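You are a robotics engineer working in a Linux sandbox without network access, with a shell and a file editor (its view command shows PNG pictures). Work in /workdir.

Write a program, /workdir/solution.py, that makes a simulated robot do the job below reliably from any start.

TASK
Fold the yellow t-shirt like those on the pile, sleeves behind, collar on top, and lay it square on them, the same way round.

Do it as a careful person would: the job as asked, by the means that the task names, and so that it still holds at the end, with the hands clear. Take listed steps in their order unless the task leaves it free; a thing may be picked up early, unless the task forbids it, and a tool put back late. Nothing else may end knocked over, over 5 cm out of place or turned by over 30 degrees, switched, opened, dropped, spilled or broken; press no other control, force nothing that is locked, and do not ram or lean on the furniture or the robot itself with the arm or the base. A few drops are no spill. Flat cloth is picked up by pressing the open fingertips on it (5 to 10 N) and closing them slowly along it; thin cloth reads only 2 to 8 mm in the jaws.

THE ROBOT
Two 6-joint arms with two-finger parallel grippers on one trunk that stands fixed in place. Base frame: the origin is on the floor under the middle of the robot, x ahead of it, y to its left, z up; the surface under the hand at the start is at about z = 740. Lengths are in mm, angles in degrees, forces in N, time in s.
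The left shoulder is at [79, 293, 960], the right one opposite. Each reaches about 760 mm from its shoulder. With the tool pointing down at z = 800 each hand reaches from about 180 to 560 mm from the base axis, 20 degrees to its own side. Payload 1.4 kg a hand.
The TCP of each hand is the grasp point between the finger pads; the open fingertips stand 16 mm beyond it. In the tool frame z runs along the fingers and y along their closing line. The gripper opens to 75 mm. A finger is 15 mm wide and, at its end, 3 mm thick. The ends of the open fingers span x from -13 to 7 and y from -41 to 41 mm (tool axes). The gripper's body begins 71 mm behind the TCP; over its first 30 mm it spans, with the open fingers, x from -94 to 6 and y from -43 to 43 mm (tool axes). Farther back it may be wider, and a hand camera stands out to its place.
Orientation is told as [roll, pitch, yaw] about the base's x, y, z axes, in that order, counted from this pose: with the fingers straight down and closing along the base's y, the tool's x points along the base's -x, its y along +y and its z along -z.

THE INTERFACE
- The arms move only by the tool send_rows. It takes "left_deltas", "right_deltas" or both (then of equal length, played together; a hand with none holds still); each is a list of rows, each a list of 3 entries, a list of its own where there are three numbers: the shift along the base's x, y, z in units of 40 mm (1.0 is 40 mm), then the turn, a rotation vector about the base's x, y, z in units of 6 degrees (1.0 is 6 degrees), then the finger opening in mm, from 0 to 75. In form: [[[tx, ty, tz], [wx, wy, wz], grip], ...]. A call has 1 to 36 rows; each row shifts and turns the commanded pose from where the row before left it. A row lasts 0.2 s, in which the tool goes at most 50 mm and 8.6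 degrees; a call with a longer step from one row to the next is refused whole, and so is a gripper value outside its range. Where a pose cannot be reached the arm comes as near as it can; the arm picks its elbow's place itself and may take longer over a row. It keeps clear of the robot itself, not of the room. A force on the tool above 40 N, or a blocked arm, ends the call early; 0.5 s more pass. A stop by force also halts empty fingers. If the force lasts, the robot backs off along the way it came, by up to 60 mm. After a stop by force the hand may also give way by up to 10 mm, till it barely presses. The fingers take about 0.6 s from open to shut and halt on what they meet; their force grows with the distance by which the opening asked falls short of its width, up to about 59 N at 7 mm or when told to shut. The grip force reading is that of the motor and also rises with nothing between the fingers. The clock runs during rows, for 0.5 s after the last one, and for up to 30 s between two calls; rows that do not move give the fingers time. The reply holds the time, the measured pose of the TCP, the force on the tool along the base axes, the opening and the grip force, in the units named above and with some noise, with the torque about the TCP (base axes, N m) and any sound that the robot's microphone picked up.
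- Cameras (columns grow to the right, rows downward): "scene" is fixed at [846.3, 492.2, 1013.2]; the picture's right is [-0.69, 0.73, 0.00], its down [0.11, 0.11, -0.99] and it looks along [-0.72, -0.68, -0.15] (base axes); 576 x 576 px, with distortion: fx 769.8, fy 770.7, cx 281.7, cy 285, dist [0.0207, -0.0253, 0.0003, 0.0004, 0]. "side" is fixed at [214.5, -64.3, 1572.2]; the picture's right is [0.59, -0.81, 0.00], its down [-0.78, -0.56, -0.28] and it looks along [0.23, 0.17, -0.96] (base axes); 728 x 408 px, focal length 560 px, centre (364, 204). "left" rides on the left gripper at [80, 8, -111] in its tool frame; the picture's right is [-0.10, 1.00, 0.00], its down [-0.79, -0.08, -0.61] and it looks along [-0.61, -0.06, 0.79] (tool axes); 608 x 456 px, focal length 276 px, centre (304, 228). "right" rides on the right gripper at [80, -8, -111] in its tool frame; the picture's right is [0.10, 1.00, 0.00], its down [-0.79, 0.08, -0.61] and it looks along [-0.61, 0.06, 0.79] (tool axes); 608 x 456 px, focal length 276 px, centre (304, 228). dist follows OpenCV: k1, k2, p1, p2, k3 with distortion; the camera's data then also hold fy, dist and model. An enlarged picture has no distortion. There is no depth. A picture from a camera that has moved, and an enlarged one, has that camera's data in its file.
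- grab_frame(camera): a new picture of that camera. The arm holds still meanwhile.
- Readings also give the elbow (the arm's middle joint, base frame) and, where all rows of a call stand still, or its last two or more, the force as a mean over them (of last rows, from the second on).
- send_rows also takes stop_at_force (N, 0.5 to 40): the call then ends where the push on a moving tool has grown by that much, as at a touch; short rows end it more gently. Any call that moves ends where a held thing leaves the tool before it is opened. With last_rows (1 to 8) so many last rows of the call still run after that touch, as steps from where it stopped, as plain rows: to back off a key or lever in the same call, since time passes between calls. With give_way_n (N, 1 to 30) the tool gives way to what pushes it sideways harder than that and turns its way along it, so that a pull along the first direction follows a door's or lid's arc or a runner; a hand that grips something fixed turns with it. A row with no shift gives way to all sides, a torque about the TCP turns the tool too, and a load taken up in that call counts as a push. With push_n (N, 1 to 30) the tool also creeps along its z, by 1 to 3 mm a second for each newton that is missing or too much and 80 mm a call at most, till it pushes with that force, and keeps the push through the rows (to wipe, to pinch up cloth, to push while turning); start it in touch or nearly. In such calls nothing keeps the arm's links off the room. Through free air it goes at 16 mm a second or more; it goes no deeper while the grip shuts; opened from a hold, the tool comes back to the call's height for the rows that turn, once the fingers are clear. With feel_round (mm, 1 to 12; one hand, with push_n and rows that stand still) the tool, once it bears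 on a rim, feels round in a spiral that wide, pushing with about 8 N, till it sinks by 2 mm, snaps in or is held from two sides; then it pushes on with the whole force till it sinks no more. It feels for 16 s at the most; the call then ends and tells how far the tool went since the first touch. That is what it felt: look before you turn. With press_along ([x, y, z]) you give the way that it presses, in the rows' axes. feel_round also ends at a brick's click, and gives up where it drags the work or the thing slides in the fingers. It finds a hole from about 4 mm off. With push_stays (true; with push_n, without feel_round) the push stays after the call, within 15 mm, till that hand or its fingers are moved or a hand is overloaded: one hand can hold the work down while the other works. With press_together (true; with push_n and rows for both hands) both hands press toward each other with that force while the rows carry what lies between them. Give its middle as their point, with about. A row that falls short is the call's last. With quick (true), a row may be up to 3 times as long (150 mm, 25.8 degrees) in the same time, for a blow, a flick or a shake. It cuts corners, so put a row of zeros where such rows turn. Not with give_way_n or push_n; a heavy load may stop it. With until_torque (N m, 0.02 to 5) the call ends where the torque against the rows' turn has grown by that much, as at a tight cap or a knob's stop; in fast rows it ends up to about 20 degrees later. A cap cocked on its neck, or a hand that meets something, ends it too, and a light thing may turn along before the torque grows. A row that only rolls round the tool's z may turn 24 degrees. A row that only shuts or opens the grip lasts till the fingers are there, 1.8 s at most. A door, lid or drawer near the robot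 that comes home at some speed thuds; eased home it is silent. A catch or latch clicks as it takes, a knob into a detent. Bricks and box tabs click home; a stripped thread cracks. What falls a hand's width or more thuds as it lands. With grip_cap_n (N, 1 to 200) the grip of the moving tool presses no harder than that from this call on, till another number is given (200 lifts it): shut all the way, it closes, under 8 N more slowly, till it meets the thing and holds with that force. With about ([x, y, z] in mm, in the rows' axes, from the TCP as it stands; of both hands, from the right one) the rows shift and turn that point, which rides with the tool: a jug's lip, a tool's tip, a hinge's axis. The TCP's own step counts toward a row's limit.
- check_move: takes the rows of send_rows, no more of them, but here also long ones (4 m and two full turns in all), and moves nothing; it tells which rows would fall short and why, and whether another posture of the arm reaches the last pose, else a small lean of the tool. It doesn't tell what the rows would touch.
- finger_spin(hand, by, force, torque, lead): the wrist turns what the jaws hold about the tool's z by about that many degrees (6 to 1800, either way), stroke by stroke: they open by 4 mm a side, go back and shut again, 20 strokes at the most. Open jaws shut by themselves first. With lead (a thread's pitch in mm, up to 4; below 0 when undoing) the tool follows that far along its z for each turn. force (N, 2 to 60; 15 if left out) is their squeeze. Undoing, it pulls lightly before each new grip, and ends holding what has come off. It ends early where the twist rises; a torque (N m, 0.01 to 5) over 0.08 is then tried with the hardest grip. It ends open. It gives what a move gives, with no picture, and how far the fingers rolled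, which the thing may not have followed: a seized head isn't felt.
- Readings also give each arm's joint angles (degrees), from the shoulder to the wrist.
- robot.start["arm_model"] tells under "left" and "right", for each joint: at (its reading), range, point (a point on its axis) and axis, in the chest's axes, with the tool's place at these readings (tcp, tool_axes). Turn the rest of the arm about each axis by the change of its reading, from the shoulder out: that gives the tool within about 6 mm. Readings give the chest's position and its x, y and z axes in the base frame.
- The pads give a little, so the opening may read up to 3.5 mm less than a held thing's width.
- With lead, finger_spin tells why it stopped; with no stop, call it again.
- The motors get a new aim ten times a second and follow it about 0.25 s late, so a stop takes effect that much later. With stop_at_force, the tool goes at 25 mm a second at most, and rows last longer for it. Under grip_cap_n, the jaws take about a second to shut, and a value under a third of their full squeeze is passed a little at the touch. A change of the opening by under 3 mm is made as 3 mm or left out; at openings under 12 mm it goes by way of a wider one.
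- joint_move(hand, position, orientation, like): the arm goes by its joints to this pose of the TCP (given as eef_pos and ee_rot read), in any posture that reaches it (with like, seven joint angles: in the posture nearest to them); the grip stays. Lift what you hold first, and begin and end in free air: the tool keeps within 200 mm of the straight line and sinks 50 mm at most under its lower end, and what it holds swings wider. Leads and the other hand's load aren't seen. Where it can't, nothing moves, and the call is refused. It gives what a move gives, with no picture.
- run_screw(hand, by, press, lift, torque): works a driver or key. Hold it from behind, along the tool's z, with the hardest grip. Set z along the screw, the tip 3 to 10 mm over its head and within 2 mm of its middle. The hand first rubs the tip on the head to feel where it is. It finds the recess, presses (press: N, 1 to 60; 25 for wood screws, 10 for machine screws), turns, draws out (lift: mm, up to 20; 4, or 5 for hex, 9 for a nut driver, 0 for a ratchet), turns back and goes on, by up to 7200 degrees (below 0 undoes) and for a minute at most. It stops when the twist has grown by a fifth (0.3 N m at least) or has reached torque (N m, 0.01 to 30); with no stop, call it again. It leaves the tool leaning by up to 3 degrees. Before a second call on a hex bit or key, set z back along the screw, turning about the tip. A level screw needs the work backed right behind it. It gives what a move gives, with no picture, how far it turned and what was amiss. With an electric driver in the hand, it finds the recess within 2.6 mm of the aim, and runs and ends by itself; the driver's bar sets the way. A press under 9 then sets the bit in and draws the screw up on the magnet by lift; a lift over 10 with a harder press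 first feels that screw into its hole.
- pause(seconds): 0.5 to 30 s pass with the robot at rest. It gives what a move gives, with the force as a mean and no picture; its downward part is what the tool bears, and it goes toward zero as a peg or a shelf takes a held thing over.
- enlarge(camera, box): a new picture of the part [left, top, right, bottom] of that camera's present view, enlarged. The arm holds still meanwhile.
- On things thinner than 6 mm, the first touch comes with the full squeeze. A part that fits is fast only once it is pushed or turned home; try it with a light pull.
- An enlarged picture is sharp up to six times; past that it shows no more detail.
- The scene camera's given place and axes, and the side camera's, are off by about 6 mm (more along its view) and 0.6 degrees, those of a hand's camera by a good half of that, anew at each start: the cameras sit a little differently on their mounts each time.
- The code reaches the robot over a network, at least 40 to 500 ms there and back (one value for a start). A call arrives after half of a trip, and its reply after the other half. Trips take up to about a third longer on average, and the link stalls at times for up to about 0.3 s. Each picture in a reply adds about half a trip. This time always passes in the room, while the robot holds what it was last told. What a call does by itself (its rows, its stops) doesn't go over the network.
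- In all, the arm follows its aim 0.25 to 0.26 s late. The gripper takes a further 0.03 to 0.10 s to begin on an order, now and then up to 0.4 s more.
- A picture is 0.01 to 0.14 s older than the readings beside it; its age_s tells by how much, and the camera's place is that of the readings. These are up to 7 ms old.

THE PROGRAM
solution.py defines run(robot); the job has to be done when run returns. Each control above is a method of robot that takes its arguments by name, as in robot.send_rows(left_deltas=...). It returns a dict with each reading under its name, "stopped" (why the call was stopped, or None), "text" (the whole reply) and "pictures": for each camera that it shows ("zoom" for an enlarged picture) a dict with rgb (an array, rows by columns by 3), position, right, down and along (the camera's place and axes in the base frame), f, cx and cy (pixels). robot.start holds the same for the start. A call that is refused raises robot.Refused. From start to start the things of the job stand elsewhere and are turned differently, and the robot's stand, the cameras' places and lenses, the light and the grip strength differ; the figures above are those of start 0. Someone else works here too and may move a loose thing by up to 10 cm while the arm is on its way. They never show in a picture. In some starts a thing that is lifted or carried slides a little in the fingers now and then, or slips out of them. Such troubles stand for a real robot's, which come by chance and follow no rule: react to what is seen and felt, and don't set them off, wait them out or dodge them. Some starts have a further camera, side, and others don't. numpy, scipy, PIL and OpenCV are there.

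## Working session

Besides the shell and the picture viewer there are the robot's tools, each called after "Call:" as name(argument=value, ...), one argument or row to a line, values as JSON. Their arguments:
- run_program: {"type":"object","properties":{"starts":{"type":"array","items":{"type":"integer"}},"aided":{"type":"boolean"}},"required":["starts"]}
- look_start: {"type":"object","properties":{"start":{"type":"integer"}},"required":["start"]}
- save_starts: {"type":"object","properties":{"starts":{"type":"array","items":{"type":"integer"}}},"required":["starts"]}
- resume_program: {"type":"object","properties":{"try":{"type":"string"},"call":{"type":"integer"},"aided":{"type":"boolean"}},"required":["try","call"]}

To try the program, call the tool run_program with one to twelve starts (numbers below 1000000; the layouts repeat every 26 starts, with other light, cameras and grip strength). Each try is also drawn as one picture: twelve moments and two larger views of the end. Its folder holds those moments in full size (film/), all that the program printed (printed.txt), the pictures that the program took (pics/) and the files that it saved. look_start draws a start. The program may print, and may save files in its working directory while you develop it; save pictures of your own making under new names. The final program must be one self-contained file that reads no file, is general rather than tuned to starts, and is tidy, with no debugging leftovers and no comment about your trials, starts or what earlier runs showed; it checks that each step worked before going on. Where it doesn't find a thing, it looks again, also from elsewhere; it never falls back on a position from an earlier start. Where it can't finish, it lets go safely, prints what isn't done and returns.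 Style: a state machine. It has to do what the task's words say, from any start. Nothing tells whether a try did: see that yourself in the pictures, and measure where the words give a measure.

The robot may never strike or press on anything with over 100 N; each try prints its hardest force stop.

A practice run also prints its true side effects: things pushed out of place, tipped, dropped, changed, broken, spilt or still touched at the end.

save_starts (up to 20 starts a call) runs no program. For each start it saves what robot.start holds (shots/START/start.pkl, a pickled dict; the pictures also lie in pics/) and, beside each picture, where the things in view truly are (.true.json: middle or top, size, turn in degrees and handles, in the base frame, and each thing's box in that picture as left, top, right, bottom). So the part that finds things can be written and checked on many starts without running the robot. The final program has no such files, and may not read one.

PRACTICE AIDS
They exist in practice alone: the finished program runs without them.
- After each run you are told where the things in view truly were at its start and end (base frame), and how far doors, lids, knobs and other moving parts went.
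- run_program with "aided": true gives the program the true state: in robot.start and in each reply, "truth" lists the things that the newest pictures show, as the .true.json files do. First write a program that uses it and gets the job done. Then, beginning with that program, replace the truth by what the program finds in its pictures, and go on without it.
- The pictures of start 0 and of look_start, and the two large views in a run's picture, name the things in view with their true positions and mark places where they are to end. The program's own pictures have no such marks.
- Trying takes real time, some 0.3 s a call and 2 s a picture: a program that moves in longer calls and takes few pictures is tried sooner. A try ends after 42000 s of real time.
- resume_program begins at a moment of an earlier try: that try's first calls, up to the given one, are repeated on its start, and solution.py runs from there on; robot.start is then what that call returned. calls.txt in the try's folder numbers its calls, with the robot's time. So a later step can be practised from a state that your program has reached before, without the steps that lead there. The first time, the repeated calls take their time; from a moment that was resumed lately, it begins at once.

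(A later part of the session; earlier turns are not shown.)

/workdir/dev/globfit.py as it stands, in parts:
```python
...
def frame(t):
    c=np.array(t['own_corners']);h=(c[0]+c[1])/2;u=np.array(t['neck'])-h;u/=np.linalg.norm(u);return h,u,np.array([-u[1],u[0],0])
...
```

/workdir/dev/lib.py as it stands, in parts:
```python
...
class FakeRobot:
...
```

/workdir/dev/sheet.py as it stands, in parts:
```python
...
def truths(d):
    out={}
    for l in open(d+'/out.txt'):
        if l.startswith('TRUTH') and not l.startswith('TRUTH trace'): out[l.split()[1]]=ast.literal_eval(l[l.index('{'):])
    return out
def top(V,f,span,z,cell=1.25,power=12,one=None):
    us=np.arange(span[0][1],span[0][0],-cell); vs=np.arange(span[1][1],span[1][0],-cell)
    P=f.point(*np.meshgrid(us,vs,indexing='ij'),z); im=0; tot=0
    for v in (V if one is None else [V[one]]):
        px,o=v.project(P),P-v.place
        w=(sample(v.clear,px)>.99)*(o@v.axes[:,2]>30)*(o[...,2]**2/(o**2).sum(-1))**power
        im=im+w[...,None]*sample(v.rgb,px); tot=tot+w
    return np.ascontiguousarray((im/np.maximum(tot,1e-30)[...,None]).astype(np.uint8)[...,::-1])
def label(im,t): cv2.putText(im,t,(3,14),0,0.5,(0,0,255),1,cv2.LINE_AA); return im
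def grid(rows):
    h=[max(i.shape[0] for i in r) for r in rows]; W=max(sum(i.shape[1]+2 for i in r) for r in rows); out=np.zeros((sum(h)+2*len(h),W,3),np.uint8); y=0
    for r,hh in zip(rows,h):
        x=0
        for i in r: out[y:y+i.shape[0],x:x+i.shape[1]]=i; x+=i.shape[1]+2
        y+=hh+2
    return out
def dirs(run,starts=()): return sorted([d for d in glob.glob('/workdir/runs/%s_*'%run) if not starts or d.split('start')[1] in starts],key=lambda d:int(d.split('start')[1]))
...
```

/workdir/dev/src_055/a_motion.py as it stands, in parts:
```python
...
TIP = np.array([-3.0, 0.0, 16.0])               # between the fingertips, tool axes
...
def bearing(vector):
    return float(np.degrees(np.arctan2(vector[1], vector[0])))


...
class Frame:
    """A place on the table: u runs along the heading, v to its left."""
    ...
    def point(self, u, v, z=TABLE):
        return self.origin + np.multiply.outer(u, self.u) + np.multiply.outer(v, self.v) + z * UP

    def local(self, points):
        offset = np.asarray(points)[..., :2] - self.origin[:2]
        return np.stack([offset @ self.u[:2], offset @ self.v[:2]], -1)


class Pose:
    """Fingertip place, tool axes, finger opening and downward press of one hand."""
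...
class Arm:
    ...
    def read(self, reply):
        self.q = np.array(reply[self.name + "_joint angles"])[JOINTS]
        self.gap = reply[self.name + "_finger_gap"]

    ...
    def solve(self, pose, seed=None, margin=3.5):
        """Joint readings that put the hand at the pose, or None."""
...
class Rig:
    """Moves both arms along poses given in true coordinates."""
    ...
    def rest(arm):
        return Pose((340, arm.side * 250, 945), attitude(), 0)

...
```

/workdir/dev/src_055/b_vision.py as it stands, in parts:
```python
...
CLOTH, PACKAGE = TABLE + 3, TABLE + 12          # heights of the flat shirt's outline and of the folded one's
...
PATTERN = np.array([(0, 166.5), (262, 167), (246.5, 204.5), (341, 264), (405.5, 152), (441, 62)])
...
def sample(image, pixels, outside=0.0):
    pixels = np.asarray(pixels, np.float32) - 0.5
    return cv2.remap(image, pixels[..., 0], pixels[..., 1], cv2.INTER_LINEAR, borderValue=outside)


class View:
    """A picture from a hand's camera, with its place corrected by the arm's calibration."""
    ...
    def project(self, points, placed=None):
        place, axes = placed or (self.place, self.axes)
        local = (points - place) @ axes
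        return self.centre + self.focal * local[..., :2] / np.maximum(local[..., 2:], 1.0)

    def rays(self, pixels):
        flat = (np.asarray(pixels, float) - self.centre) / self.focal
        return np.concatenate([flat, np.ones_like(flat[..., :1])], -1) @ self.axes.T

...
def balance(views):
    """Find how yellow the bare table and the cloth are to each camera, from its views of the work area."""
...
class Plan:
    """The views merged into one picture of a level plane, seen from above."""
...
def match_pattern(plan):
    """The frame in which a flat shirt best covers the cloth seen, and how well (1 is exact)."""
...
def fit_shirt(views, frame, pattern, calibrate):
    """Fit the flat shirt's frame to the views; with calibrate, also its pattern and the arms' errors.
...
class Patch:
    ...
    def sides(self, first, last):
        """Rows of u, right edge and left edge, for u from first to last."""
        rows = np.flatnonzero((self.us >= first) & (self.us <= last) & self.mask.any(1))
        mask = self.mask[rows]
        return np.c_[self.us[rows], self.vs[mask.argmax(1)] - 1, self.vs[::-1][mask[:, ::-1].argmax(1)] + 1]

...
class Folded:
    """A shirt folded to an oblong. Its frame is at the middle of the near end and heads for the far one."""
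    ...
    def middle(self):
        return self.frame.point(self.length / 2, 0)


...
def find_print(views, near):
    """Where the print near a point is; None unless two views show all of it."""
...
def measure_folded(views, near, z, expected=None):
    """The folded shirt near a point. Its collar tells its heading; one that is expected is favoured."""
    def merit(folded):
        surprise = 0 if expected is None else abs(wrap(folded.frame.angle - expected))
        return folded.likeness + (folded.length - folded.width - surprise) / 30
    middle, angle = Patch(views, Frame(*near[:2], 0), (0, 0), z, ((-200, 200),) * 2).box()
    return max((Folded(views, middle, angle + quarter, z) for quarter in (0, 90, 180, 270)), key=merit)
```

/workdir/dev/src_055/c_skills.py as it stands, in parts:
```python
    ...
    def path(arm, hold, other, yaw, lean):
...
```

View /workdir/dev/v.jpg

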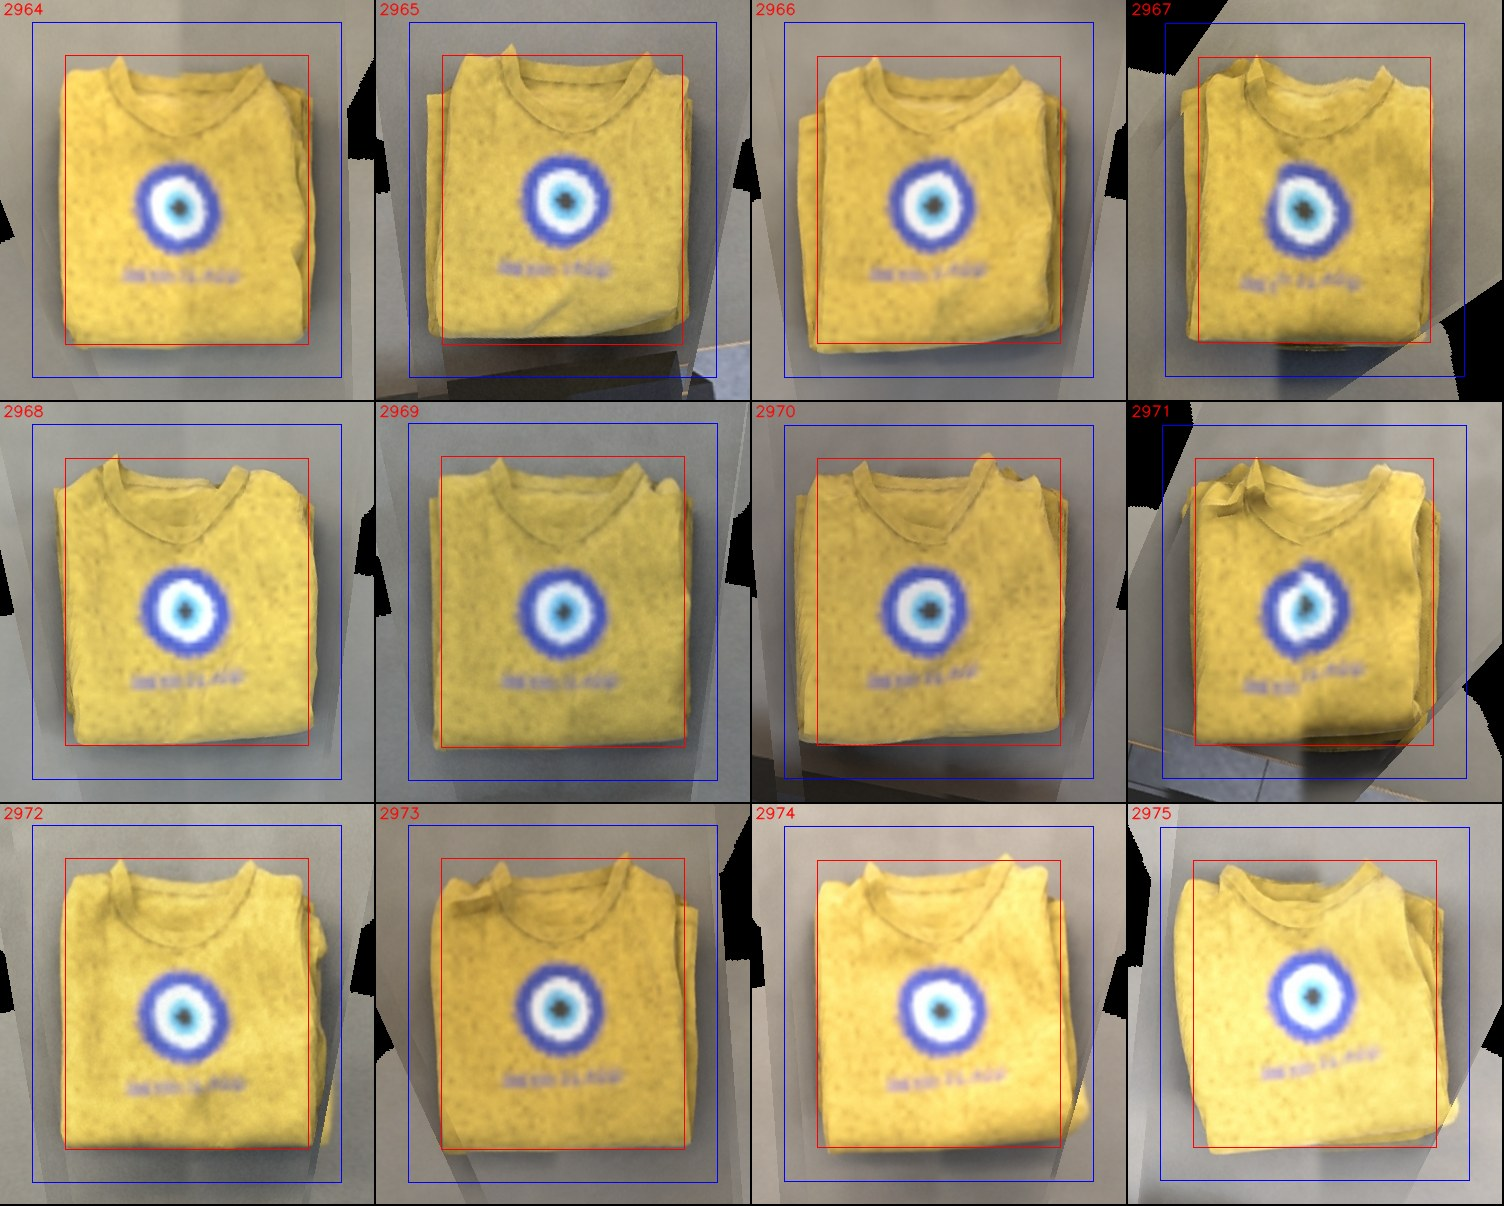

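Call:
run_program(
  starts=[2976,2977,2978,2979,2980,2981,2982,2983,2984,2985,2986,2987],
)

```text
start 2976: the program ran to its end; ended at 305 s after 275 calls; force stops 0; side effects: none; picture: runs/057_start2976/film.png
truly, at the start (base frame, mm): yellow t-shirt middle [498.0, -28.0, 742.0], its own corners (two of the hem, then the upper outer ends) [[225.0, -112.0, 742.0], [331.0, 203.0, 742.0], [687.0, 175.0, 743.0], [527.0, -304.0, 743.0]], the middle of its top edge [690.0, -92.0, 742.0], 100% lying open; folded yellow t-shirt middle [357.0, -497.0, 792.0], turned -101.0 degrees; folded yellow t-shirt middle [358.0, -511.0, 771.0], turned -100.0 degrees; folded yellow t-shirt middle [365.0, -505.0, 750.0], turned -102.0 degrees
truly, at the end (base frame, mm): yellow t-shirt middle [345.0, -502.0, 815.0], its own corners (two of the hem, then the upper outer ends) [[432.0, -486.0, 812.0], [414.0, -551.0, 811.0], [358.0, -474.0, 813.0], [366.0, -558.0, 818.0]], the middle of its top edge [457.0, -521.0, 804.0], 27% lying open; folded yellow t-shirt middle [357.0, -497.0, 792.0], turned -101.0 degrees; folded yellow t-shirt middle [358.0, -511.0, 771.0], turned -100.0 degrees; folded yellow t-shirt middle [365.0, -505.0, 750.0], turned -102.0 degrees
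The shirt lies folded on the pile.

start 2977: the program ran to its end; ended at 336 s after 271 calls; force stops 0; side effects: none; picture: runs/057_start2977/film.png
truly, at the start (base frame, mm): yellow t-shirt middle [487.0, 62.0, 742.0], its own corners (two of the hem, then the upper outer ends) [[233.0, -67.0, 742.0], [284.0, 262.0, 742.0], [640.0, 294.0, 743.0], [561.0, -205.0, 743.0]], the middle of its top edge [687.0, 31.0, 742.0], 100% lying open; folded yellow t-shirt middle [371.0, -384.0, 792.0], turned -90.0 degrees; folded yellow t-shirt middle [377.0, -390.0, 771.0], turned -88.0 degrees; folded yellow t-shirt middle [380.0, -386.0, 750.0], turned -91.0 degrees
truly, at the end (base frame, mm): yellow t-shirt middle [357.0, -386.0, 815.0], its own corners (two of the hem, then the upper outer ends) [[436.0, -363.0, 813.0], [438.0, -417.0, 815.0], [375.0, -361.0, 810.0], [393.0, -434.0, 818.0]], the middle of its top edge [471.0, -379.0, 804.0], 28% lying open; folded yellow t-shirt middle [371.0, -384.0, 792.0], turned -90.0 degrees; folded yellow t-shirt middle [377.0, -390.0, 771.0], turned -88.0 degrees; folded yellow t-shirt middle [380.0, -386.0, 750.0], turned -91.0 degrees
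The shirt lies folded on the pile.

start 2978: the program ran to its end; ended at 360 s after 302 calls; force stops 0; side effects: none; picture: runs/057_start2978/film.png
truly, at the start (base frame, mm): yellow t-shirt middle [513.0, 156.0, 742.0], its own corners (two of the hem, then the upper outer ends) [[299.0, -33.0, 742.0], [266.0, 298.0, 742.0], [602.0, 418.0, 743.0], [652.0, -84.0, 743.0]], the middle of its top edge [715.0, 176.0, 742.0], 100% lying open; folded yellow t-shirt middle [519.0, -361.0, 792.0], turned -97.0 degrees; folded yellow t-shirt middle [522.0, -372.0, 771.0], turned -95.0 degrees; folded yellow t-shirt middle [528.0, -369.0, 750.0], turned -98.0 degrees
truly, at the end (base frame, mm): yellow t-shirt middle [511.0, -358.0, 814.0], its own corners (two of the hem, then the upper outer ends) [[597.0, -328.0, 812.0], [579.0, -437.0, 811.0], [519.0, -308.0, 811.0], [548.0, -405.0, 818.0]], the middle of its top edge [624.0, -368.0, 804.0], 29% lying open; folded yellow t-shirt middle [519.0, -361.0, 792.0], turned -97.0 degrees; folded yellow t-shirt middle [522.0, -372.0, 771.0], turned -95.0 degrees; folded yellow t-shirt middle [528.0, -369.0, 750.0], turned -98.0 degrees
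The shirt lies folded on the pile.

start 2979: the program ran to its end; ended at 314 s after 278 calls; force stops 0; side effects: none; picture: runs/057_start2979/film.png
truly, at the start (base frame, mm): yellow t-shirt middle [441.0, -20.0, 742.0], its own corners (two of the hem, then the upper outer ends) [[193.0, -161.0, 742.0], [228.0, 170.0, 742.0], [581.0, 219.0, 743.0], [529.0, -283.0, 743.0]], the middle of its top edge [643.0, -41.0, 742.0], 100% lying open; folded yellow t-shirt middle [388.0, -470.0, 792.0], turned -91.0 degrees; folded yellow t-shirt middle [393.0, -477.0, 771.0], turned -90.0 degrees; folded yellow t-shirt middle [397.0, -473.0, 750.0], turned -92.0 degrees
truly, at the end (base frame, mm): yellow t-shirt middle [373.0, -473.0, 815.0], its own corners (two of the hem, then the upper outer ends) [[460.0, -451.0, 813.0], [452.0, -503.0, 813.0], [380.0, -448.0, 811.0], [404.0, -485.0, 811.0]], the middle of its top edge [484.0, -462.0, 804.0], 27% lying open; folded yellow t-shirt middle [388.0, -470.0, 792.0], turned -91.0 degrees; folded yellow t-shirt middle [393.0, -477.0, 771.0], turned -90.0 degrees; folded yellow t-shirt middle [397.0, -473.0, 750.0], turned -92.0 degrees
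The shirt lies folded on the pile.

start 2980: the program ran to its end; ended at 454 s after 304 calls; force stops 0; side effects: none; picture: runs/057_start2980/film.png
truly, at the start (base frame, mm): yellow t-shirt middle [520.0, 83.0, 742.0], its own corners (two of the hem, then the upper outer ends) [[281.0, -73.0, 742.0], [297.0, 260.0, 742.0], [646.0, 329.0, 743.0], [623.0, -175.0, 743.0]], the middle of its top edge [723.0, 73.0, 742.0], 100% lying open; folded yellow t-shirt middle [421.0, -392.0, 792.0], turned -121.0 degrees; folded yellow t-shirt middle [418.0, -396.0, 771.0], turned -120.0 degrees; folded yellow t-shirt middle [426.0, -394.0, 750.0], turned -122.0 degrees
truly, at the end (base frame, mm): yellow t-shirt middle [405.0, -385.0, 815.0], its own corners (two of the hem, then the upper outer ends) [[495.0, -402.0, 814.0], [460.0, -446.0, 814.0], [421.0, -344.0, 812.0], [401.0, -437.0, 815.0]], the middle of its top edge [504.0, -436.0, 804.0], 27% lying open; folded yellow t-shirt middle [421.0, -393.0, 792.0], turned -121.0 degrees; folded yellow t-shirt middle [418.0, -396.0, 771.0], turned -120.0 degrees; folded yellow t-shirt middle [426.0, -394.0, 750.0], turned -122.0 degrees
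The shirt lies folded on the pile.

start 2981: the program ran to its end; ended at 333 s after 304 calls; force stops 0; side effects: none; picture: runs/057_start2981/film.png
truly, at the start (base frame, mm): yellow t-shirt middle [503.0, 83.0, 742.0], its own corners (two of the hem, then the upper outer ends) [[287.0, -103.0, 742.0], [258.0, 229.0, 742.0], [596.0, 344.0, 743.0], [639.0, -159.0, 743.0]], the middle of its top edge [705.0, 100.0, 742.0], 100% lying open; folded yellow t-shirt middle [433.0, -355.0, 792.0], turned -112.0 degrees; folded yellow t-shirt middle [432.0, -362.0, 771.0], turned -111.0 degrees; folded yellow t-shirt middle [439.0, -357.0, 750.0], turned -114.0 degrees
truly, at the end (base frame, mm): yellow t-shirt middle [426.0, -341.0, 816.0], its own corners (two of the hem, then the upper outer ends) [[511.0, -358.0, 812.0], [455.0, -447.0, 812.0], [439.0, -319.0, 812.0], [438.0, -278.0, 812.0]], the middle of its top edge [530.0, -400.0, 804.0], 28% lying open; folded yellow t-shirt middle [432.0, -356.0, 792.0], turned -112.0 degrees; folded yellow t-shirt middle [432.0, -362.0, 771.0], turned -111.0 degrees; folded yellow t-shirt middle [439.0, -357.0, 750.0], turned -114.0 degrees
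The shirt lies folded on the pile.

start 2982: the program ran to its end; ended at 389 s after 298 calls; force stops 0; side effects: none; picture: runs/057_start2982/film.png
truly, at the start (base frame, mm): yellow t-shirt middle [536.0, 106.0, 742.0], its own corners (two of the hem, then the upper outer ends) [[315.0, -74.0, 742.0], [295.0, 258.0, 742.0], [636.0, 364.0, 743.0], [666.0, -139.0, 743.0]], the middle of its top edge [738.0, 118.0, 742.0], 100% lying open; folded yellow t-shirt middle [435.0, -304.0, 792.0], turned -106.0 degrees; folded yellow t-shirt middle [435.0, -315.0, 771.0], turned -105.0 degrees; folded yellow t-shirt middle [442.0, -309.0, 750.0], turned -108.0 degrees
truly, at the end (base frame, mm): yellow t-shirt middle [418.0, -298.0, 815.0], its own corners (two of the hem, then the upper outer ends) [[518.0, -302.0, 813.0], [492.0, -356.0, 820.0], [433.0, -255.0, 811.0], [411.0, -343.0, 816.0]], the middle of its top edge [520.0, -331.0, 805.0], 27% lying open; folded yellow t-shirt middle [435.0, -304.0, 792.0], turned -106.0 degrees; folded yellow t-shirt middle [435.0, -315.0, 771.0], turned -105.0 degrees; folded yellow t-shirt middle [442.0, -309.0, 750.0], turned -108.0 degrees
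The shirt lies folded on the pile.

start 2983: the program ran to its end; ended at 333 s after 274 calls; force stops 0; side effects: none; picture: runs/057_start2983/film.png
truly, at the start (base frame, mm): yellow t-shirt middle [496.0, -42.0, 742.0], its own corners (two of the hem, then the upper outer ends) [[243.0, -173.0, 742.0], [291.0, 156.0, 742.0], [646.0, 191.0, 743.0], [573.0, -308.0, 743.0]], the middle of its top edge [697.0, -71.0, 742.0], 100% lying open; folded yellow t-shirt middle [491.0, -580.0, 792.0], turned -74.0 degrees; folded yellow t-shirt middle [497.0, -584.0, 771.0], turned -73.0 degrees; folded yellow t-shirt middle [501.0, -575.0, 750.0], turned -76.0 degrees
truly, at the end (base frame, mm): yellow t-shirt middle [478.0, -586.0, 815.0], its own corners (two of the hem, then the upper outer ends) [[549.0, -522.0, 813.0], [566.0, -595.0, 813.0], [492.0, -568.0, 806.0], [511.0, -631.0, 816.0]], the middle of its top edge [580.0, -548.0, 804.0], 28% lying open; folded yellow t-shirt middle [491.0, -580.0, 792.0], turned -74.0 degrees; folded yellow t-shirt middle [497.0, -584.0, 771.0], turned -73.0 degrees; folded yellow t-shirt middle [501.0, -575.0, 750.0], turned -76.0 degrees
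The shirt lies folded on the pile.

start 2984: the program ran to its end; ended at 412 s after 346 calls; force stops 0; side effects: none; picture: runs/057_start2984/film.png
truly, at the start (base frame, mm): yellow t-shirt middle [455.0, 21.0, 742.0], its own corners (two of the hem, then the upper outer ends) [[230.0, -153.0, 742.0], [218.0, 180.0, 742.0], [561.0, 278.0, 743.0], [579.0, -227.0, 743.0]], the middle of its top edge [658.0, 29.0, 742.0], 100% lying open; folded yellow t-shirt middle [406.0, -447.0, 792.0], turned -90.0 degrees; folded yellow t-shirt middle [412.0, -454.0, 771.0], turned -89.0 degrees; folded yellow t-shirt middle [415.0, -449.0, 750.0], turned -92.0 degrees
truly, at the end (base frame, mm): yellow t-shirt middle [396.0, -444.0, 816.0], its own corners (two of the hem, then the upper outer ends) [[475.0, -406.0, 811.0], [471.0, -479.0, 811.0], [405.0, -424.0, 807.0], [429.0, -499.0, 821.0]], the middle of its top edge [509.0, -458.0, 804.0], 28% lying open; folded yellow t-shirt middle [406.0, -447.0, 792.0], turned -90.0 degrees; folded yellow t-shirt middle [412.0, -454.0, 771.0], turned -89.0 degrees; folded yellow t-shirt middle [415.0, -449.0, 750.0], turned -92.0 degrees
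Trouble in lay_on: the jaws do not hold all layers of the shirt
The shirt lies folded on the pile.

start 2985: the program ran to its end; ended at 542 s after 362 calls; force stops 0; side effects: none; picture: runs/057_start2985/film.png
truly, at the start (base frame, mm): yellow t-shirt middle [533.0, -136.0, 742.0], its own corners (two of the hem, then the upper outer ends) [[299.0, -299.0, 742.0], [305.0, 34.0, 742.0], [651.0, 114.0, 742.0], [644.0, -390.0, 743.0]], the middle of its top edge [736.0, -140.0, 742.0], 100% lying open
truly, at the end (base frame, mm): yellow t-shirt middle [390.0, -548.0, 814.0], its own corners (two of the hem, then the upper outer ends) [[468.0, -525.0, 816.0], [452.0, -598.0, 811.0], [394.0, -589.0, 811.0], [405.0, -577.0, 827.0]], the middle of its top edge [509.0, -556.0, 804.0], 31% lying open; folded yellow t-shirt middle [405.0, -558.0, 792.0], turned -95.0 degrees; folded yellow t-shirt middle [408.0, -568.0, 771.0], turned -95.0 degrees; folded yellow t-shirt middle [414.0, -564.0, 750.0], turned -98.0 degrees
Trouble in lay_on: the jaws do not hold all layers of the shirt
The shirt lies folded on the pile.

start 2986: the program ran to its end; ended at 341 s after 313 calls; force stops 0; side effects: none; picture: runs/057_start2986/film.png
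truly, at the start (base frame, mm): yellow t-shirt middle [418.0, 43.0, 742.0], its own corners (two of the hem, then the upper outer ends) [[196.0, -136.0, 742.0], [178.0, 197.0, 742.0], [519.0, 302.0, 743.0], [547.0, -202.0, 743.0]], the middle of its top edge [621.0, 55.0, 742.0], 100% lying open; folded yellow t-shirt middle [481.0, -471.0, 792.0], turned -107.0 degrees; folded yellow t-shirt middle [482.0, -482.0, 771.0], turned -106.0 degrees; folded yellow t-shirt middle [488.0, -475.0, 750.0], turned -108.0 degrees
truly, at the end (base frame, mm): yellow t-shirt middle [461.0, -464.0, 814.0], its own corners (two of the hem, then the upper outer ends) [[561.0, -442.0, 812.0], [529.0, -539.0, 818.0], [440.0, -425.0, 810.0], [470.0, -502.0, 814.0]], the middle of its top edge [571.0, -492.0, 804.0], 29% lying open; folded yellow t-shirt middle [481.0, -471.0, 792.0], turned -106.0 degrees; folded yellow t-shirt middle [482.0, -482.0, 771.0], turned -106.0 degrees; folded yellow t-shirt middle [488.0, -475.0, 750.0], turned -108.0 degrees
The shirt lies folded on the pile.

start 2987: the program ran to its end; ended at 353 s after 303 calls; force stops 0; side effects: none; picture: runs/057_start2987/film.png
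truly, at the start (base frame, mm): yellow t-shirt middle [487.0, -98.0, 742.0], its own corners (two of the hem, then the upper outer ends) [[237.0, -235.0, 742.0], [277.0, 95.0, 742.0], [631.0, 139.0, 743.0], [571.0, -362.0, 743.0]], the middle of its top edge [688.0, -122.0, 742.0], 100% lying open; folded yellow t-shirt middle [507.0, -489.0, 792.0], turned -118.0 degrees; folded yellow t-shirt middle [504.0, -492.0, 771.0], turned -117.0 degrees; folded yellow t-shirt middle [512.0, -490.0, 750.0], turned -120.0 degrees
truly, at the end (base frame, mm): yellow t-shirt middle [494.0, -482.0, 816.0], its own corners (two of the hem, then the upper outer ends) [[584.0, -501.0, 811.0], [535.0, -563.0, 815.0], [489.0, -457.0, 810.0], [498.0, -517.0, 812.0]], the middle of its top edge [595.0, -527.0, 804.0], 28% lying open; folded yellow t-shirt middle [507.0, -489.0, 792.0], turned -118.0 degrees; folded yellow t-shirt middle [504.0, -492.0, 771.0], turned -117.0 degrees; folded yellow t-shirt middle [512.0, -490.0, 750.0], turned -120.0 degrees
The shirt lies folded on the pile.
```

Call:
save_starts(
  starts=[2976,2977,2978,2979,2980,2981,2982,2983,2984,2985,2986,2987],
)

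```text
shots/2976: start.pkl, pics/000_scene.true.json, pics/000_right.true.json, pics/000_left.true.json, pics/000_side.true.json
shots/2977: start.pkl, pics/000_scene.true.json, pics/000_right.true.json, pics/000_left.true.json, pics/000_side.true.json
shots/2978: start.pkl, pics/000_scene.true.json, pics/000_right.true.json, pics/000_left.true.json, pics/000_side.true.json
shots/2979: start.pkl, pics/000_scene.true.json, pics/000_right.true.json, pics/000_left.true.json, pics/000_side.true.json
shots/2980: start.pkl, pics/000_scene.true.json, pics/000_right.true.json, pics/000_left.true.json, pics/000_side.true.json
shots/2981: start.pkl, pics/000_scene.true.json, pics/000_right.true.json, pics/000_left.true.json, pics/000_side.true.json
shots/2982: start.pkl, pics/000_scene.true.json, pics/000_right.true.json, pics/000_left.true.json, pics/000_side.true.json
shots/2983: start.pkl, pics/000_scene.true.json, pics/000_right.true.json, pics/000_left.true.json, pics/000_side.true.json
shots/2984: start.pkl, pics/000_scene.true.json, pics/000_right.true.json, pics/000_left.true.json, pics/000_side.true.json
shots/2985: start.pkl, pics/000_scene.true.json, pics/000_right.true.json, pics/000_left.true.json, pics/000_side.true.json
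shots/2986: start.pkl, pics/000_scene.true.json, pics/000_right.true.json, pics/000_left.true.json, pics/000_side.true.json
shots/2987: start.pkl, pics/000_scene.true.json, pics/000_right.true.json, pics/000_left.true.json, pics/000_side.true.json
```

```bash
cd /workdir; python3 dev/meas.py 057
```

```text
2976 pile 215x179 folded 220x180 | beyond pile (near far right left) [ 0  6 28  2] | print off [11 -5 33]
2977 pile 216x182 folded 225x186 | beyond pile (near far right left) [ 4  6 18  6] | print off [ 8 -3 32]
2978 pile 214x182 folded 205x200 | beyond pile (near far right left) [0 8 4 8] | print off [15  2 26]
2979 pile 215x180 folded 221x178 | beyond pile (near far right left) [ 8  2 26 10] | print off [ 5  2 30]
2980 pile 216x180 folded 226x188 | beyond pile (near far right left) [10  4 -2 18] | print off [ 7  3 29]
2981 pile 218x180 folded 224x188 | beyond pile (near far right left) [-2 12 -2 38] | print off [12 -1 30]
2982 pile 216x178 folded 218x188 | beyond pile (near far right left) [ 6 -2  0 28] | print off [ 1 -2 29]
2983 pile 215x178 folded 220x186 | beyond pile (near far right left) [ 6 -2 20 12] | print off [ 4  1 26]
2984 pile 216x182 folded 221x172 | beyond pile (near far right left) [-2 10  2 14] | print off [11 -6 30]
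2985 pile 223x186 folded 232x198 | beyond pile (near far right left) [ 6  8 14 18] | print off [13  7 31]
2986 pile 215x182 folded 217x196 | beyond pile (near far right left) [ 8 -2 34 12] | print off [-1 -1 25]
2987 pile 219x182 folded 218x196 | beyond pile (near far right left) [ 0  2  0 24] | print off [ 5 10 29]
```

View /workdir/dev/v.jpg

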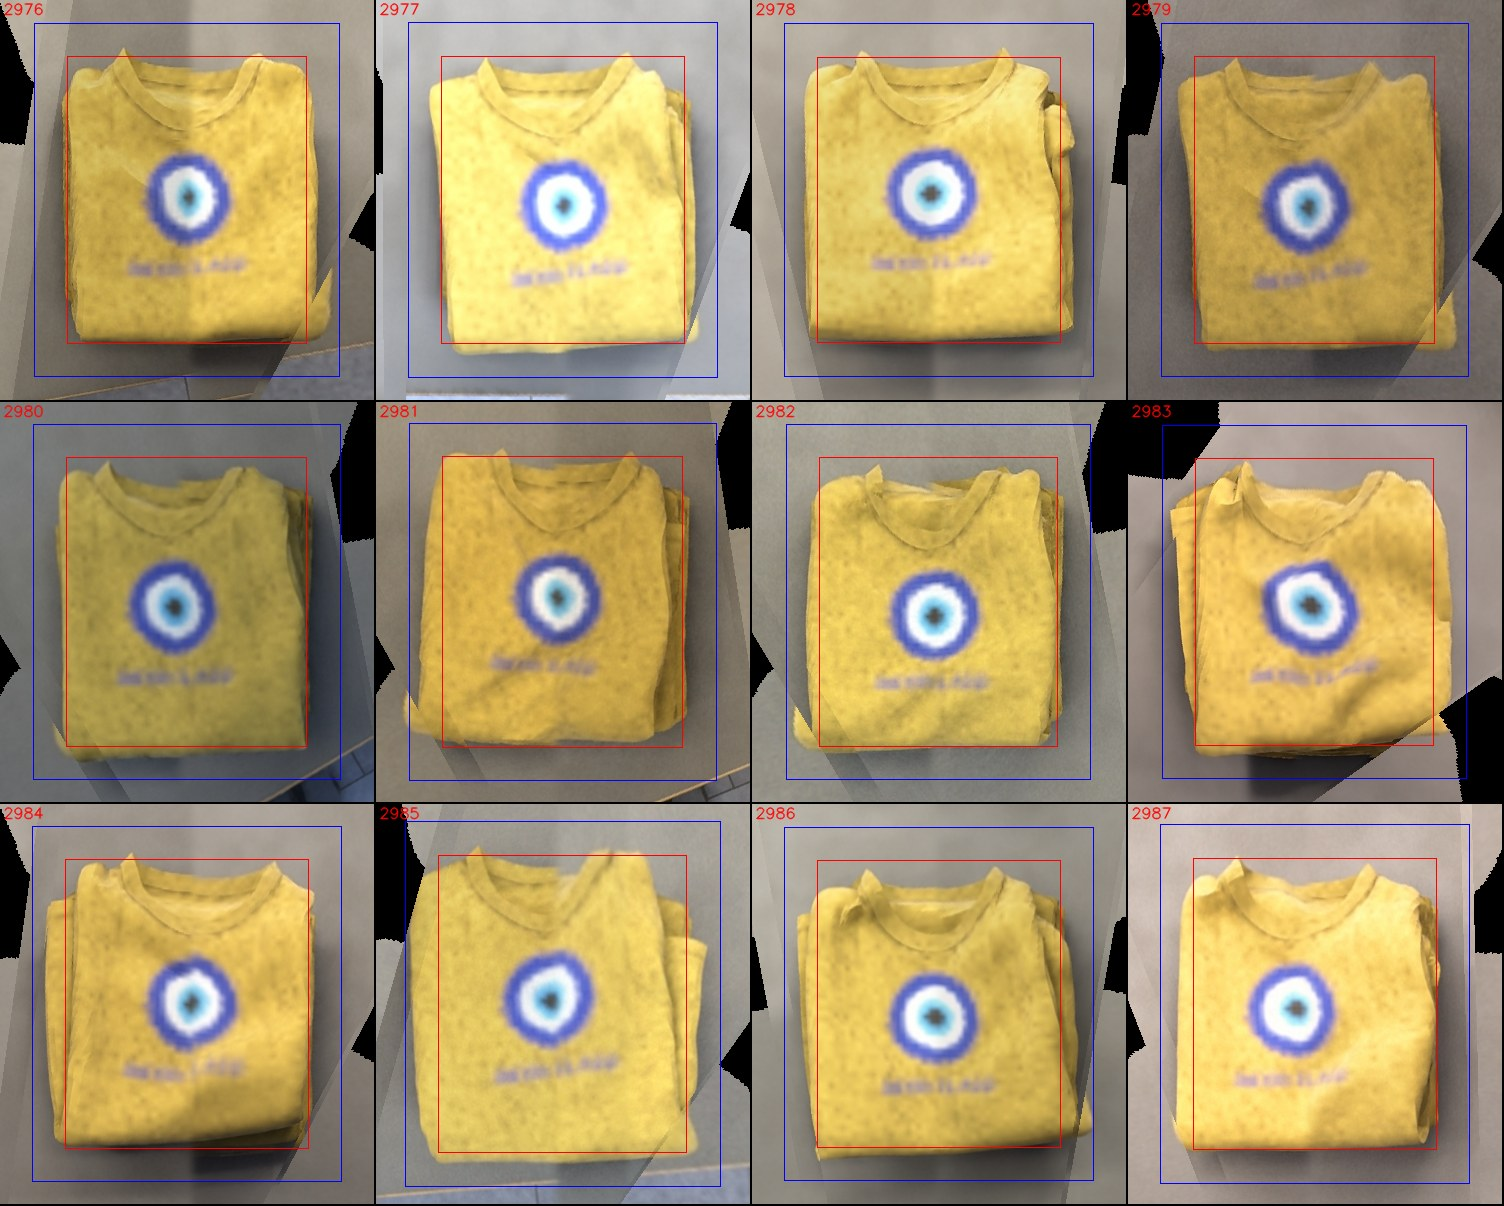

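```bash
cd /workdir; cat > dev/stages.py <<'EOF'
"""stages.py RUN:START ...: every look at the strip and the package of clean runs"""
import sys,json; sys.path.insert(0,'/workdir/dev')
from sheet import *
from multiprocessing import Pool
def setup(d):
    n=d.split('start')[1]; st=pickle.load(open('/workdir/shots/%s/start.pkl'%n,'rb')); rig=Rig(FakeRobot(st)); mount={}
    for a in rig.arms:
        v=View(rig,a,st['pictures'][a.name]); mount[a]=v.mount_place,v.mount_axes
    def load(p):
        a=getattr(rig,p[:-4].split('_')[-1]); j=json.load(open(p[:-4]+'.json')); j['rgb']=cv2.imread(p)[...,::-1].copy()
        tool=Rotation.from_matrix(np.array([j['right'],j['down'],j['along']]).T@mount[a][1].T).as_matrix(); tcp=np.array(j['position'])-tool@mount[a][0]
        e=a.errors; a.errors=np.zeros(15); q=a.solve(Pose(tcp+tool@TIP,tool,0),a.zero,margin=-3); a.errors=e; a.q=q
        return a,j
    P=[p for p in sorted(glob.glob(d+'/pics/*.png')) if '/000_' not in p]
    def pairs(ps):
        V=[]
        for k in range(0,len(ps),2):
            L=[load(p) for p in ps[k:k+2]]; V+=[View(rig,a,j) for a,j in L]
        return V
    V=pairs(P[:10]); balance(V); fit_shirt(V,match_pattern(Plan(V))[0],PATTERN,True)
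    def get(ps):
        rig.left.q=rig.left.solve(rig.rest(rig.left),rig.left.zero); return [View(rig,*load(p)) for p in ps]
    return P,pairs,get
def above(V,f,z,cell=1.2,U=140,W=135):
    us=np.arange(U,-U,-cell); vs=np.arange(W,-W,-cell); Q=f.point(*np.meshgrid(us,vs,indexing='ij'),z); im=tot=0
    for v in V:
        px=v.project(Q); w=(sample(v.clear,px)>.99)*np.exp(-np.abs(f.local(v.place)[1]-vs)[None]/4-abs(f.local(v.place)[0])/8)
        im=im+w[...,None]*sample(v.rgb,px); tot=tot+w
    return np.ascontiguousarray((im/np.maximum(tot,1e-200)[...,None]).astype(np.uint8)[...,::-1])
def one(spec):
    d=dirs(spec[:3],[spec[4:]])[0]; P,pairs,get=setup(d); last=max(k for k,p in enumerate(P) if 'left' in p)
    z=lambda p:json.load(open(p[:-4]+'.json'))['position'][2]
    high=[k for k in range(last) if 'left' in P[k] and z(P[k])>1000][-1]
    ims=[label(top(pairs(P[high-2:high+2]),Frame(205,5,0),((0,520),(-140,140)),748,2.23),spec[4:])]
    R=[p for p in P[last+2:] if z(p)>1010]
    for k in range(0,len(R),4):
        V=get(R[k:k+4]); aims=[(v.place,v.rays([304,120])/np.linalg.norm(v.rays([304,120]))) for v in V]
        c=np.mean([p+r*(775-p[2])/r[2] for p,r in aims],0); m=find_print(V,c); m=c if m is None else m
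        if 790<m[2]<815 and k+4<len(R): continue
        pk=measure_folded(V,m,PACKAGE if m[2]<790 else 805)
        ims.append(label(above(V,Frame(*pk.middle()[:2],pk.frame.angle),764 if m[2]<790 else 825),'%.0fx%.0f'%(pk.length,pk.width)))
    return ims
if __name__=='__main__':
    cv2.imwrite('/workdir/dev/v.jpg',grid(Pool(4).map(one,sys.argv[1:])),[cv2.IMWRITE_JPEG_QUALITY,88])
EOF
python3 dev/stages.py 057:2985 057:2984 057:2983 057:2981 055:2975
```

```text
(no output)
```

View /workdir/dev/v.jpg

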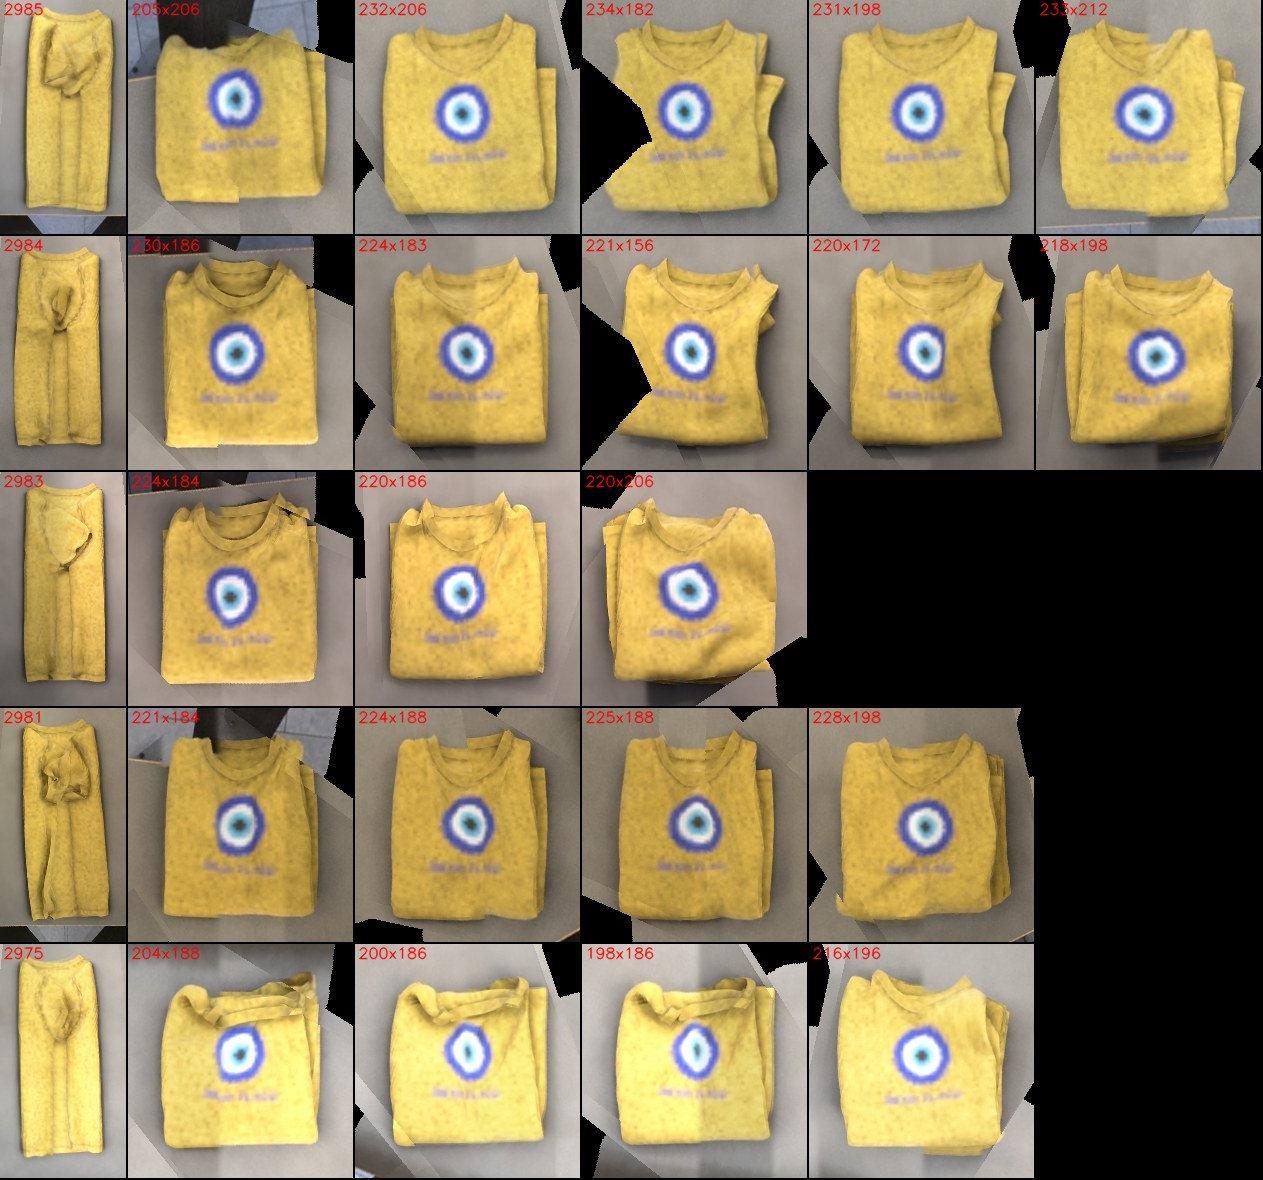

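```bash
cd /workdir; cat dev/v0.py; cat > dev/t40.py <<'EOF'
"""shear (neck against hem corners, sideways) stage by stage"""
import sys; sys.path.insert(0,'/workdir/dev')
from sheet import *
A=[]
for run in sys.argv[1:]:
  for d in dirs(run):
    T=truths(d); s=[t for k,t in T.items() if 'check_strip' in k][-1]
    k=np.array(s['k'])[:,:2]; k=k[np.argsort(k[:,0])]; h=k[:2].mean(0); F=Frame(*h,bearing(k[2:].mean(0)-h))
    hem0=F.local(np.array(s['c'][:2],float))[:,1].mean(); neck0=F.local(np.array(s['neck']))[1]
    out=[]; txt=open(d+'/out.txt').read()
    for l in txt.split('\n'):
        if l.startswith('REP'):
            x=[int(w) for w in re.findall(r'-?\d+',l)]; out.append((x[9]+neck0)-((x[1]+x[3])/2+hem0))
    lag=re.findall(r'NOTE lag (.*)',txt); g=re.findall(r'SCOOP (\S+)',txt)
    A.append((out[0],out[-2]-out[0],out[-1]-out[-2],out[-1]))
    print(d[-4:],'neck0 %3.0f hem0 %3.0f'%(neck0,hem0),np.round(out).astype(int),g,lag)
print(np.mean(A,0),np.std(A,0))
EOF
python3 dev/t40.py 054; sed -n '/STATE lay_on/,/STATE inspect/p' runs/054_start2960/out.txt | cut -c1-130 | tail -22
```

```text
2888 neck0   7 hem0  11 [16 17 16 21] ['8.7'] ['[-3.4 3.8] -0.1']
2940 neck0   5 hem0  16 [ 4  4  4 -6] ['6.2'] ['[-3.0 4.0] 1.3']
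2951 neck0  -8 hem0  13 [14 12 12] ['6.9'] ['[-1.4 0.2] -1.2']
2952 neck0  -4 hem0   8 [12  6  9 -3] ['7.0'] ['[-2.7 1.6] 0.5']
2953 neck0   1 hem0  -1 [15 12 12 11 17] ['7.1'] ['[-0.9 3.9] 2.0']
2955 neck0  -4 hem0   0 [ 3  3  3 -1] ['8.4'] ['[-0.9 1.6] -0.5']
2959 neck0  -5 hem0  -6 [ 4  2 -4] ['7.0'] ['[-2.7 8.3] 4.8']
2960 neck0   5 hem0   1 [14 12 13  6] ['6.7'] ['[0.5 3.1] 0.2']
2961 neck0  -6 hem0   7 [5 4 5 6 4] ['4.8', '6.5'] ['[-2.2 2.0] 0.5']
6014 neck0  -4 hem0   6 [ 1 -1 -2 -6] ['6.8'] ['[-0.7 0.4] -0.4']
6061 neck0  -9 hem0   8 [-10 -10  -8  -5] ['4.7', '7.8'] ['[0.1 0.9] 0.1']
6077 neck0  -1 hem0  -6 [14 11  9] ['7.6'] ['[0.8 3.0] 3.1']
[   7.6   -1.2   -2.8    3.6] [   7.5    1.8    5.5    9.1]
STATE lay_on call 265 t 291
  #267 send_ t=295.1 r [491.9 -232.9 844.6] [57.3 -5.4 -27.0] g0.0 F[0.2 -0.3 1.4]  
  #268 pause t=296.2  
MISSING 0.00
  #270 send_ t=297.4 r [489.2 -231.0 796.7] [57.3 -4.8 -26.0] g50.4 F[-0.2 -0.6 1.5]  
  #271 send_ t=298.5 r [495.0 -232.7 798.4] [57.9 -6.9 -26.1] g50.4 F[-0.3 0.4 1.4]  
  #272 send_ t=299.5 r [492.2 -231.5 798.6] [57.9 -5.9 -25.9] g50.4 F[-0.5 -0.3 -0.4]  
  #273 send_ t=301.9 r [496.4 -233.2 774.7] [58.0 -6.8 -26.0] g50.4 F[-2.3 0.3 1.8]  
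  #274 send_ t=302.7 r [492.7 -233.1 771.9] [57.7 -6.2 -26.1] g50.2 F[0.5 -0.2 3.1]  
  #275 send_ t=303.5 r [492.6 -232.5 771.7] [57.7 -6.2 -26.0] g50.2 F[-3.2 0.7 5.0]  
  #276 send_ t=304.3 r [493.6 -232.0 772.4] [57.8 -6.0 -26.0] g50.4 F[-3.1 1.0 1.8]  
  #277 send_ t=305.5 r [500.4 -221.8 774.0] [58.7 -6.3 -26.0] g50.4 F[-3.6 -0.3 2.9]  
  #278 send_ t=306.5 r [501.3 -211.5 773.4] [58.9 -6.2 -25.6] g50.4 F[-1.7 -0.5 2.3]  
  #279 send_ t=307.9 r [509.1 -195.4 774.8] [58.8 -6.4 -26.0] g50.4 F[-4.0 0.3 2.1]  
  #280 send_ t=310.1 r [516.3 -185.4 763.5] [59.1 -6.3 -26.0] g6.7 F[-3.6 -0.2 1.9]  
SCOOP 6.7 [523.8 -189.5 743.5]
  #281 send_ t=312.0 r [512.3 -190.7 812.8] [49.2 -6.2 -25.3] g6.7 F[-0.8 -0.1 -2.4]  
  #282 send_ t=319.0 r [451.9 -544.0 842.9] [16.1 -7.7 -18.2] g6.7 F[-5.9 5.4 -0.7]  
NOTE lag [0.5 3.1] 0.2
  #283 send_ t=322.3 r [420.5 -625.6 893.3] [12.8 -14.1 -17.4] g30.6 F[0.6 -0.8 -0.5]  
STATE inspect call 283 t 322
```

```bash
cd /workdir; cat > dev/t41.py <<'EOF'
"""strip profile of clean runs"""
import sys; sys.path.insert(0,'/workdir/dev')
from stages import *
def prof(d):
    P,pairs,get=setup(d); last=max(k for k,p in enumerate(P) if 'left' in p)
    z=lambda p:json.load(open(p[:-4]+'.json'))['position'][2]
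    high=[k for k in range(last) if 'left' in P[k] and z(P[k])>1000][-1]
    V=pairs(P[high-2:high+2]); s=Folded(V,np.array([468,0,740.]),0,CLOTH,300)
    S=s.patch.sides(-10,500); U=[15,60,120,180,230,280,330,370,400]
    r,l=np.interp(U,S[:,0],S[:,1]),np.interp(U,S[:,0],S[:,2])
    return d[-4:],l-r,(l+r)/2,s.length,label(top(V,s.frame,((-20,470),(-120,120)),748,1.9),d[-4:])
if __name__=='__main__':
    R=Pool(4).map(prof,[d for run in sys.argv[1:] for d in dirs(run)])
    for n,w,m,L,_ in R: print(n,w.astype(int),m.round().astype(int),int(L))
    print(np.mean([r[1] for r in R],0),np.std([r[1] for r in R],0)); print(np.mean([r[2] for r in R],0),np.std([r[2] for r in R],0))
    ims=[r[4] for r in R]; cv2.imwrite('/workdir/dev/v.jpg',grid([ims[k:k+12] for k in range(0,len(ims),12)]),[cv2.IMWRITE_JPEG_QUALITY,88])
EOF
python3 dev/t41.py 055 057
```

```text
2964 [176 178 178 176 172 172 172 168 168] [ 1  0  0  1  1  1 -1 -1 -1] 443
2965 [178 182 184 184 180 178 176 172 166] [ 0  0  1  1  1  0 -1 -1 -2] 440
2966 [176 180 182 184 180 176 172 168 162] [-1 -1  0  1  1  1 -1 -1 -2] 445
2967 [173 178 176 176 174 174 176 176 172] [ 0  0  1  1  0  0 -1 -1 -1] 436
2968 [168 174 180 182 182 178 180 178 176] [-3 -2  1  2  2  0 -1 -2 -1] 440
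2969 [174 180 184 188 188 182 184 182 182] [-6 -1  1  1  1  0 -1 -2 -2] 441
2970 [178 188 190 192 184 180 178 176 170] [-6 -1  0  1  1  1  0 -1 -2] 443
2971 [162 164 166 168 168 164 164 164 164] [ 0 -1  0  1  1  1 -1 -3 -3] 445
2972 [190 186 186 188 184 176 176 172 168] [ 0  0  0 -1 -1  1  1  1  1] 444
2973 [176 182 186 186 182 178 178 172 170] [-1  0  0  0  0  2  0 -1 -2] 446
2974 [172 174 174 176 178 174 174 170 166] [-3 -2  0  1  2  2  0 -2 -2] 443
2975 [176 176 176 174 174 174 172 168 164] [ 1  1  1  0  0  0 -1 -1 -1] 443
2976 [170 172 172 174 176 176 178 178 180] [-2 -1  1  0  1  1  0 -2 -3] 440
2977 [174 174 174 178 178 174 174 174 170] [ 0  0  0  0  0  2  0  0 -2] 443
2978 [180 184 182 182 182 176 176 174 168] [ 1  1  0  0  2  1 -1 -2 -3] 447
2979 [162 162 166 168 172 172 172 168 164] [ 0  0  0 -1 -1  1  1  1  1] 440
2980 [172 174 176 180 176 172 172 172 168] [-3  0  1  1  1  1 -1 -1 -1] 444
2981 [168 176 178 176 172 168 164 160 158] [-1 -1  0  1  1  1 -1 -1  0] 444
2982 [174 176 176 178 178 172 172 166 166] [ 0 -1 -1  0  0  1  1  0 -2] 447
2983 [174 178 178 174 174 172 170 168 166] [-2  0  0  0  0  1  0 -1  0] 443
2984 [182 188 188 184 184 180 178 174 170] [-2 -1  1  1  1  1  0 -2 -4] 440
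2985 [174 176 182 186 186 184 186 184 178] [ 0 -1  0  0  0  1  0 -1  0] 447
2986 [194 194 196 192 186 182 176 170 166] [-2  0  1  1  0  0 -1 -2 -2] 439
2987 [188 188 192 188 184 180 178 174 168] [ 1 -1 -1  1  1  1  0  0 -1] 444
[ 175.5  178.5  180.1  180.6  178.9  175.6  174.9  172.0  168.8] [   7.5    7.2    7.3    6.7    5.3    4.5    5.0    5.4    5.5]
[  -1.2   -0.5    0.3    0.5    0.6    0.9   -0.4   -1.1   -1.5] [   1.9    0.8    0.6    0.7    0.8    0.6    0.7    1.0    1.2]
```

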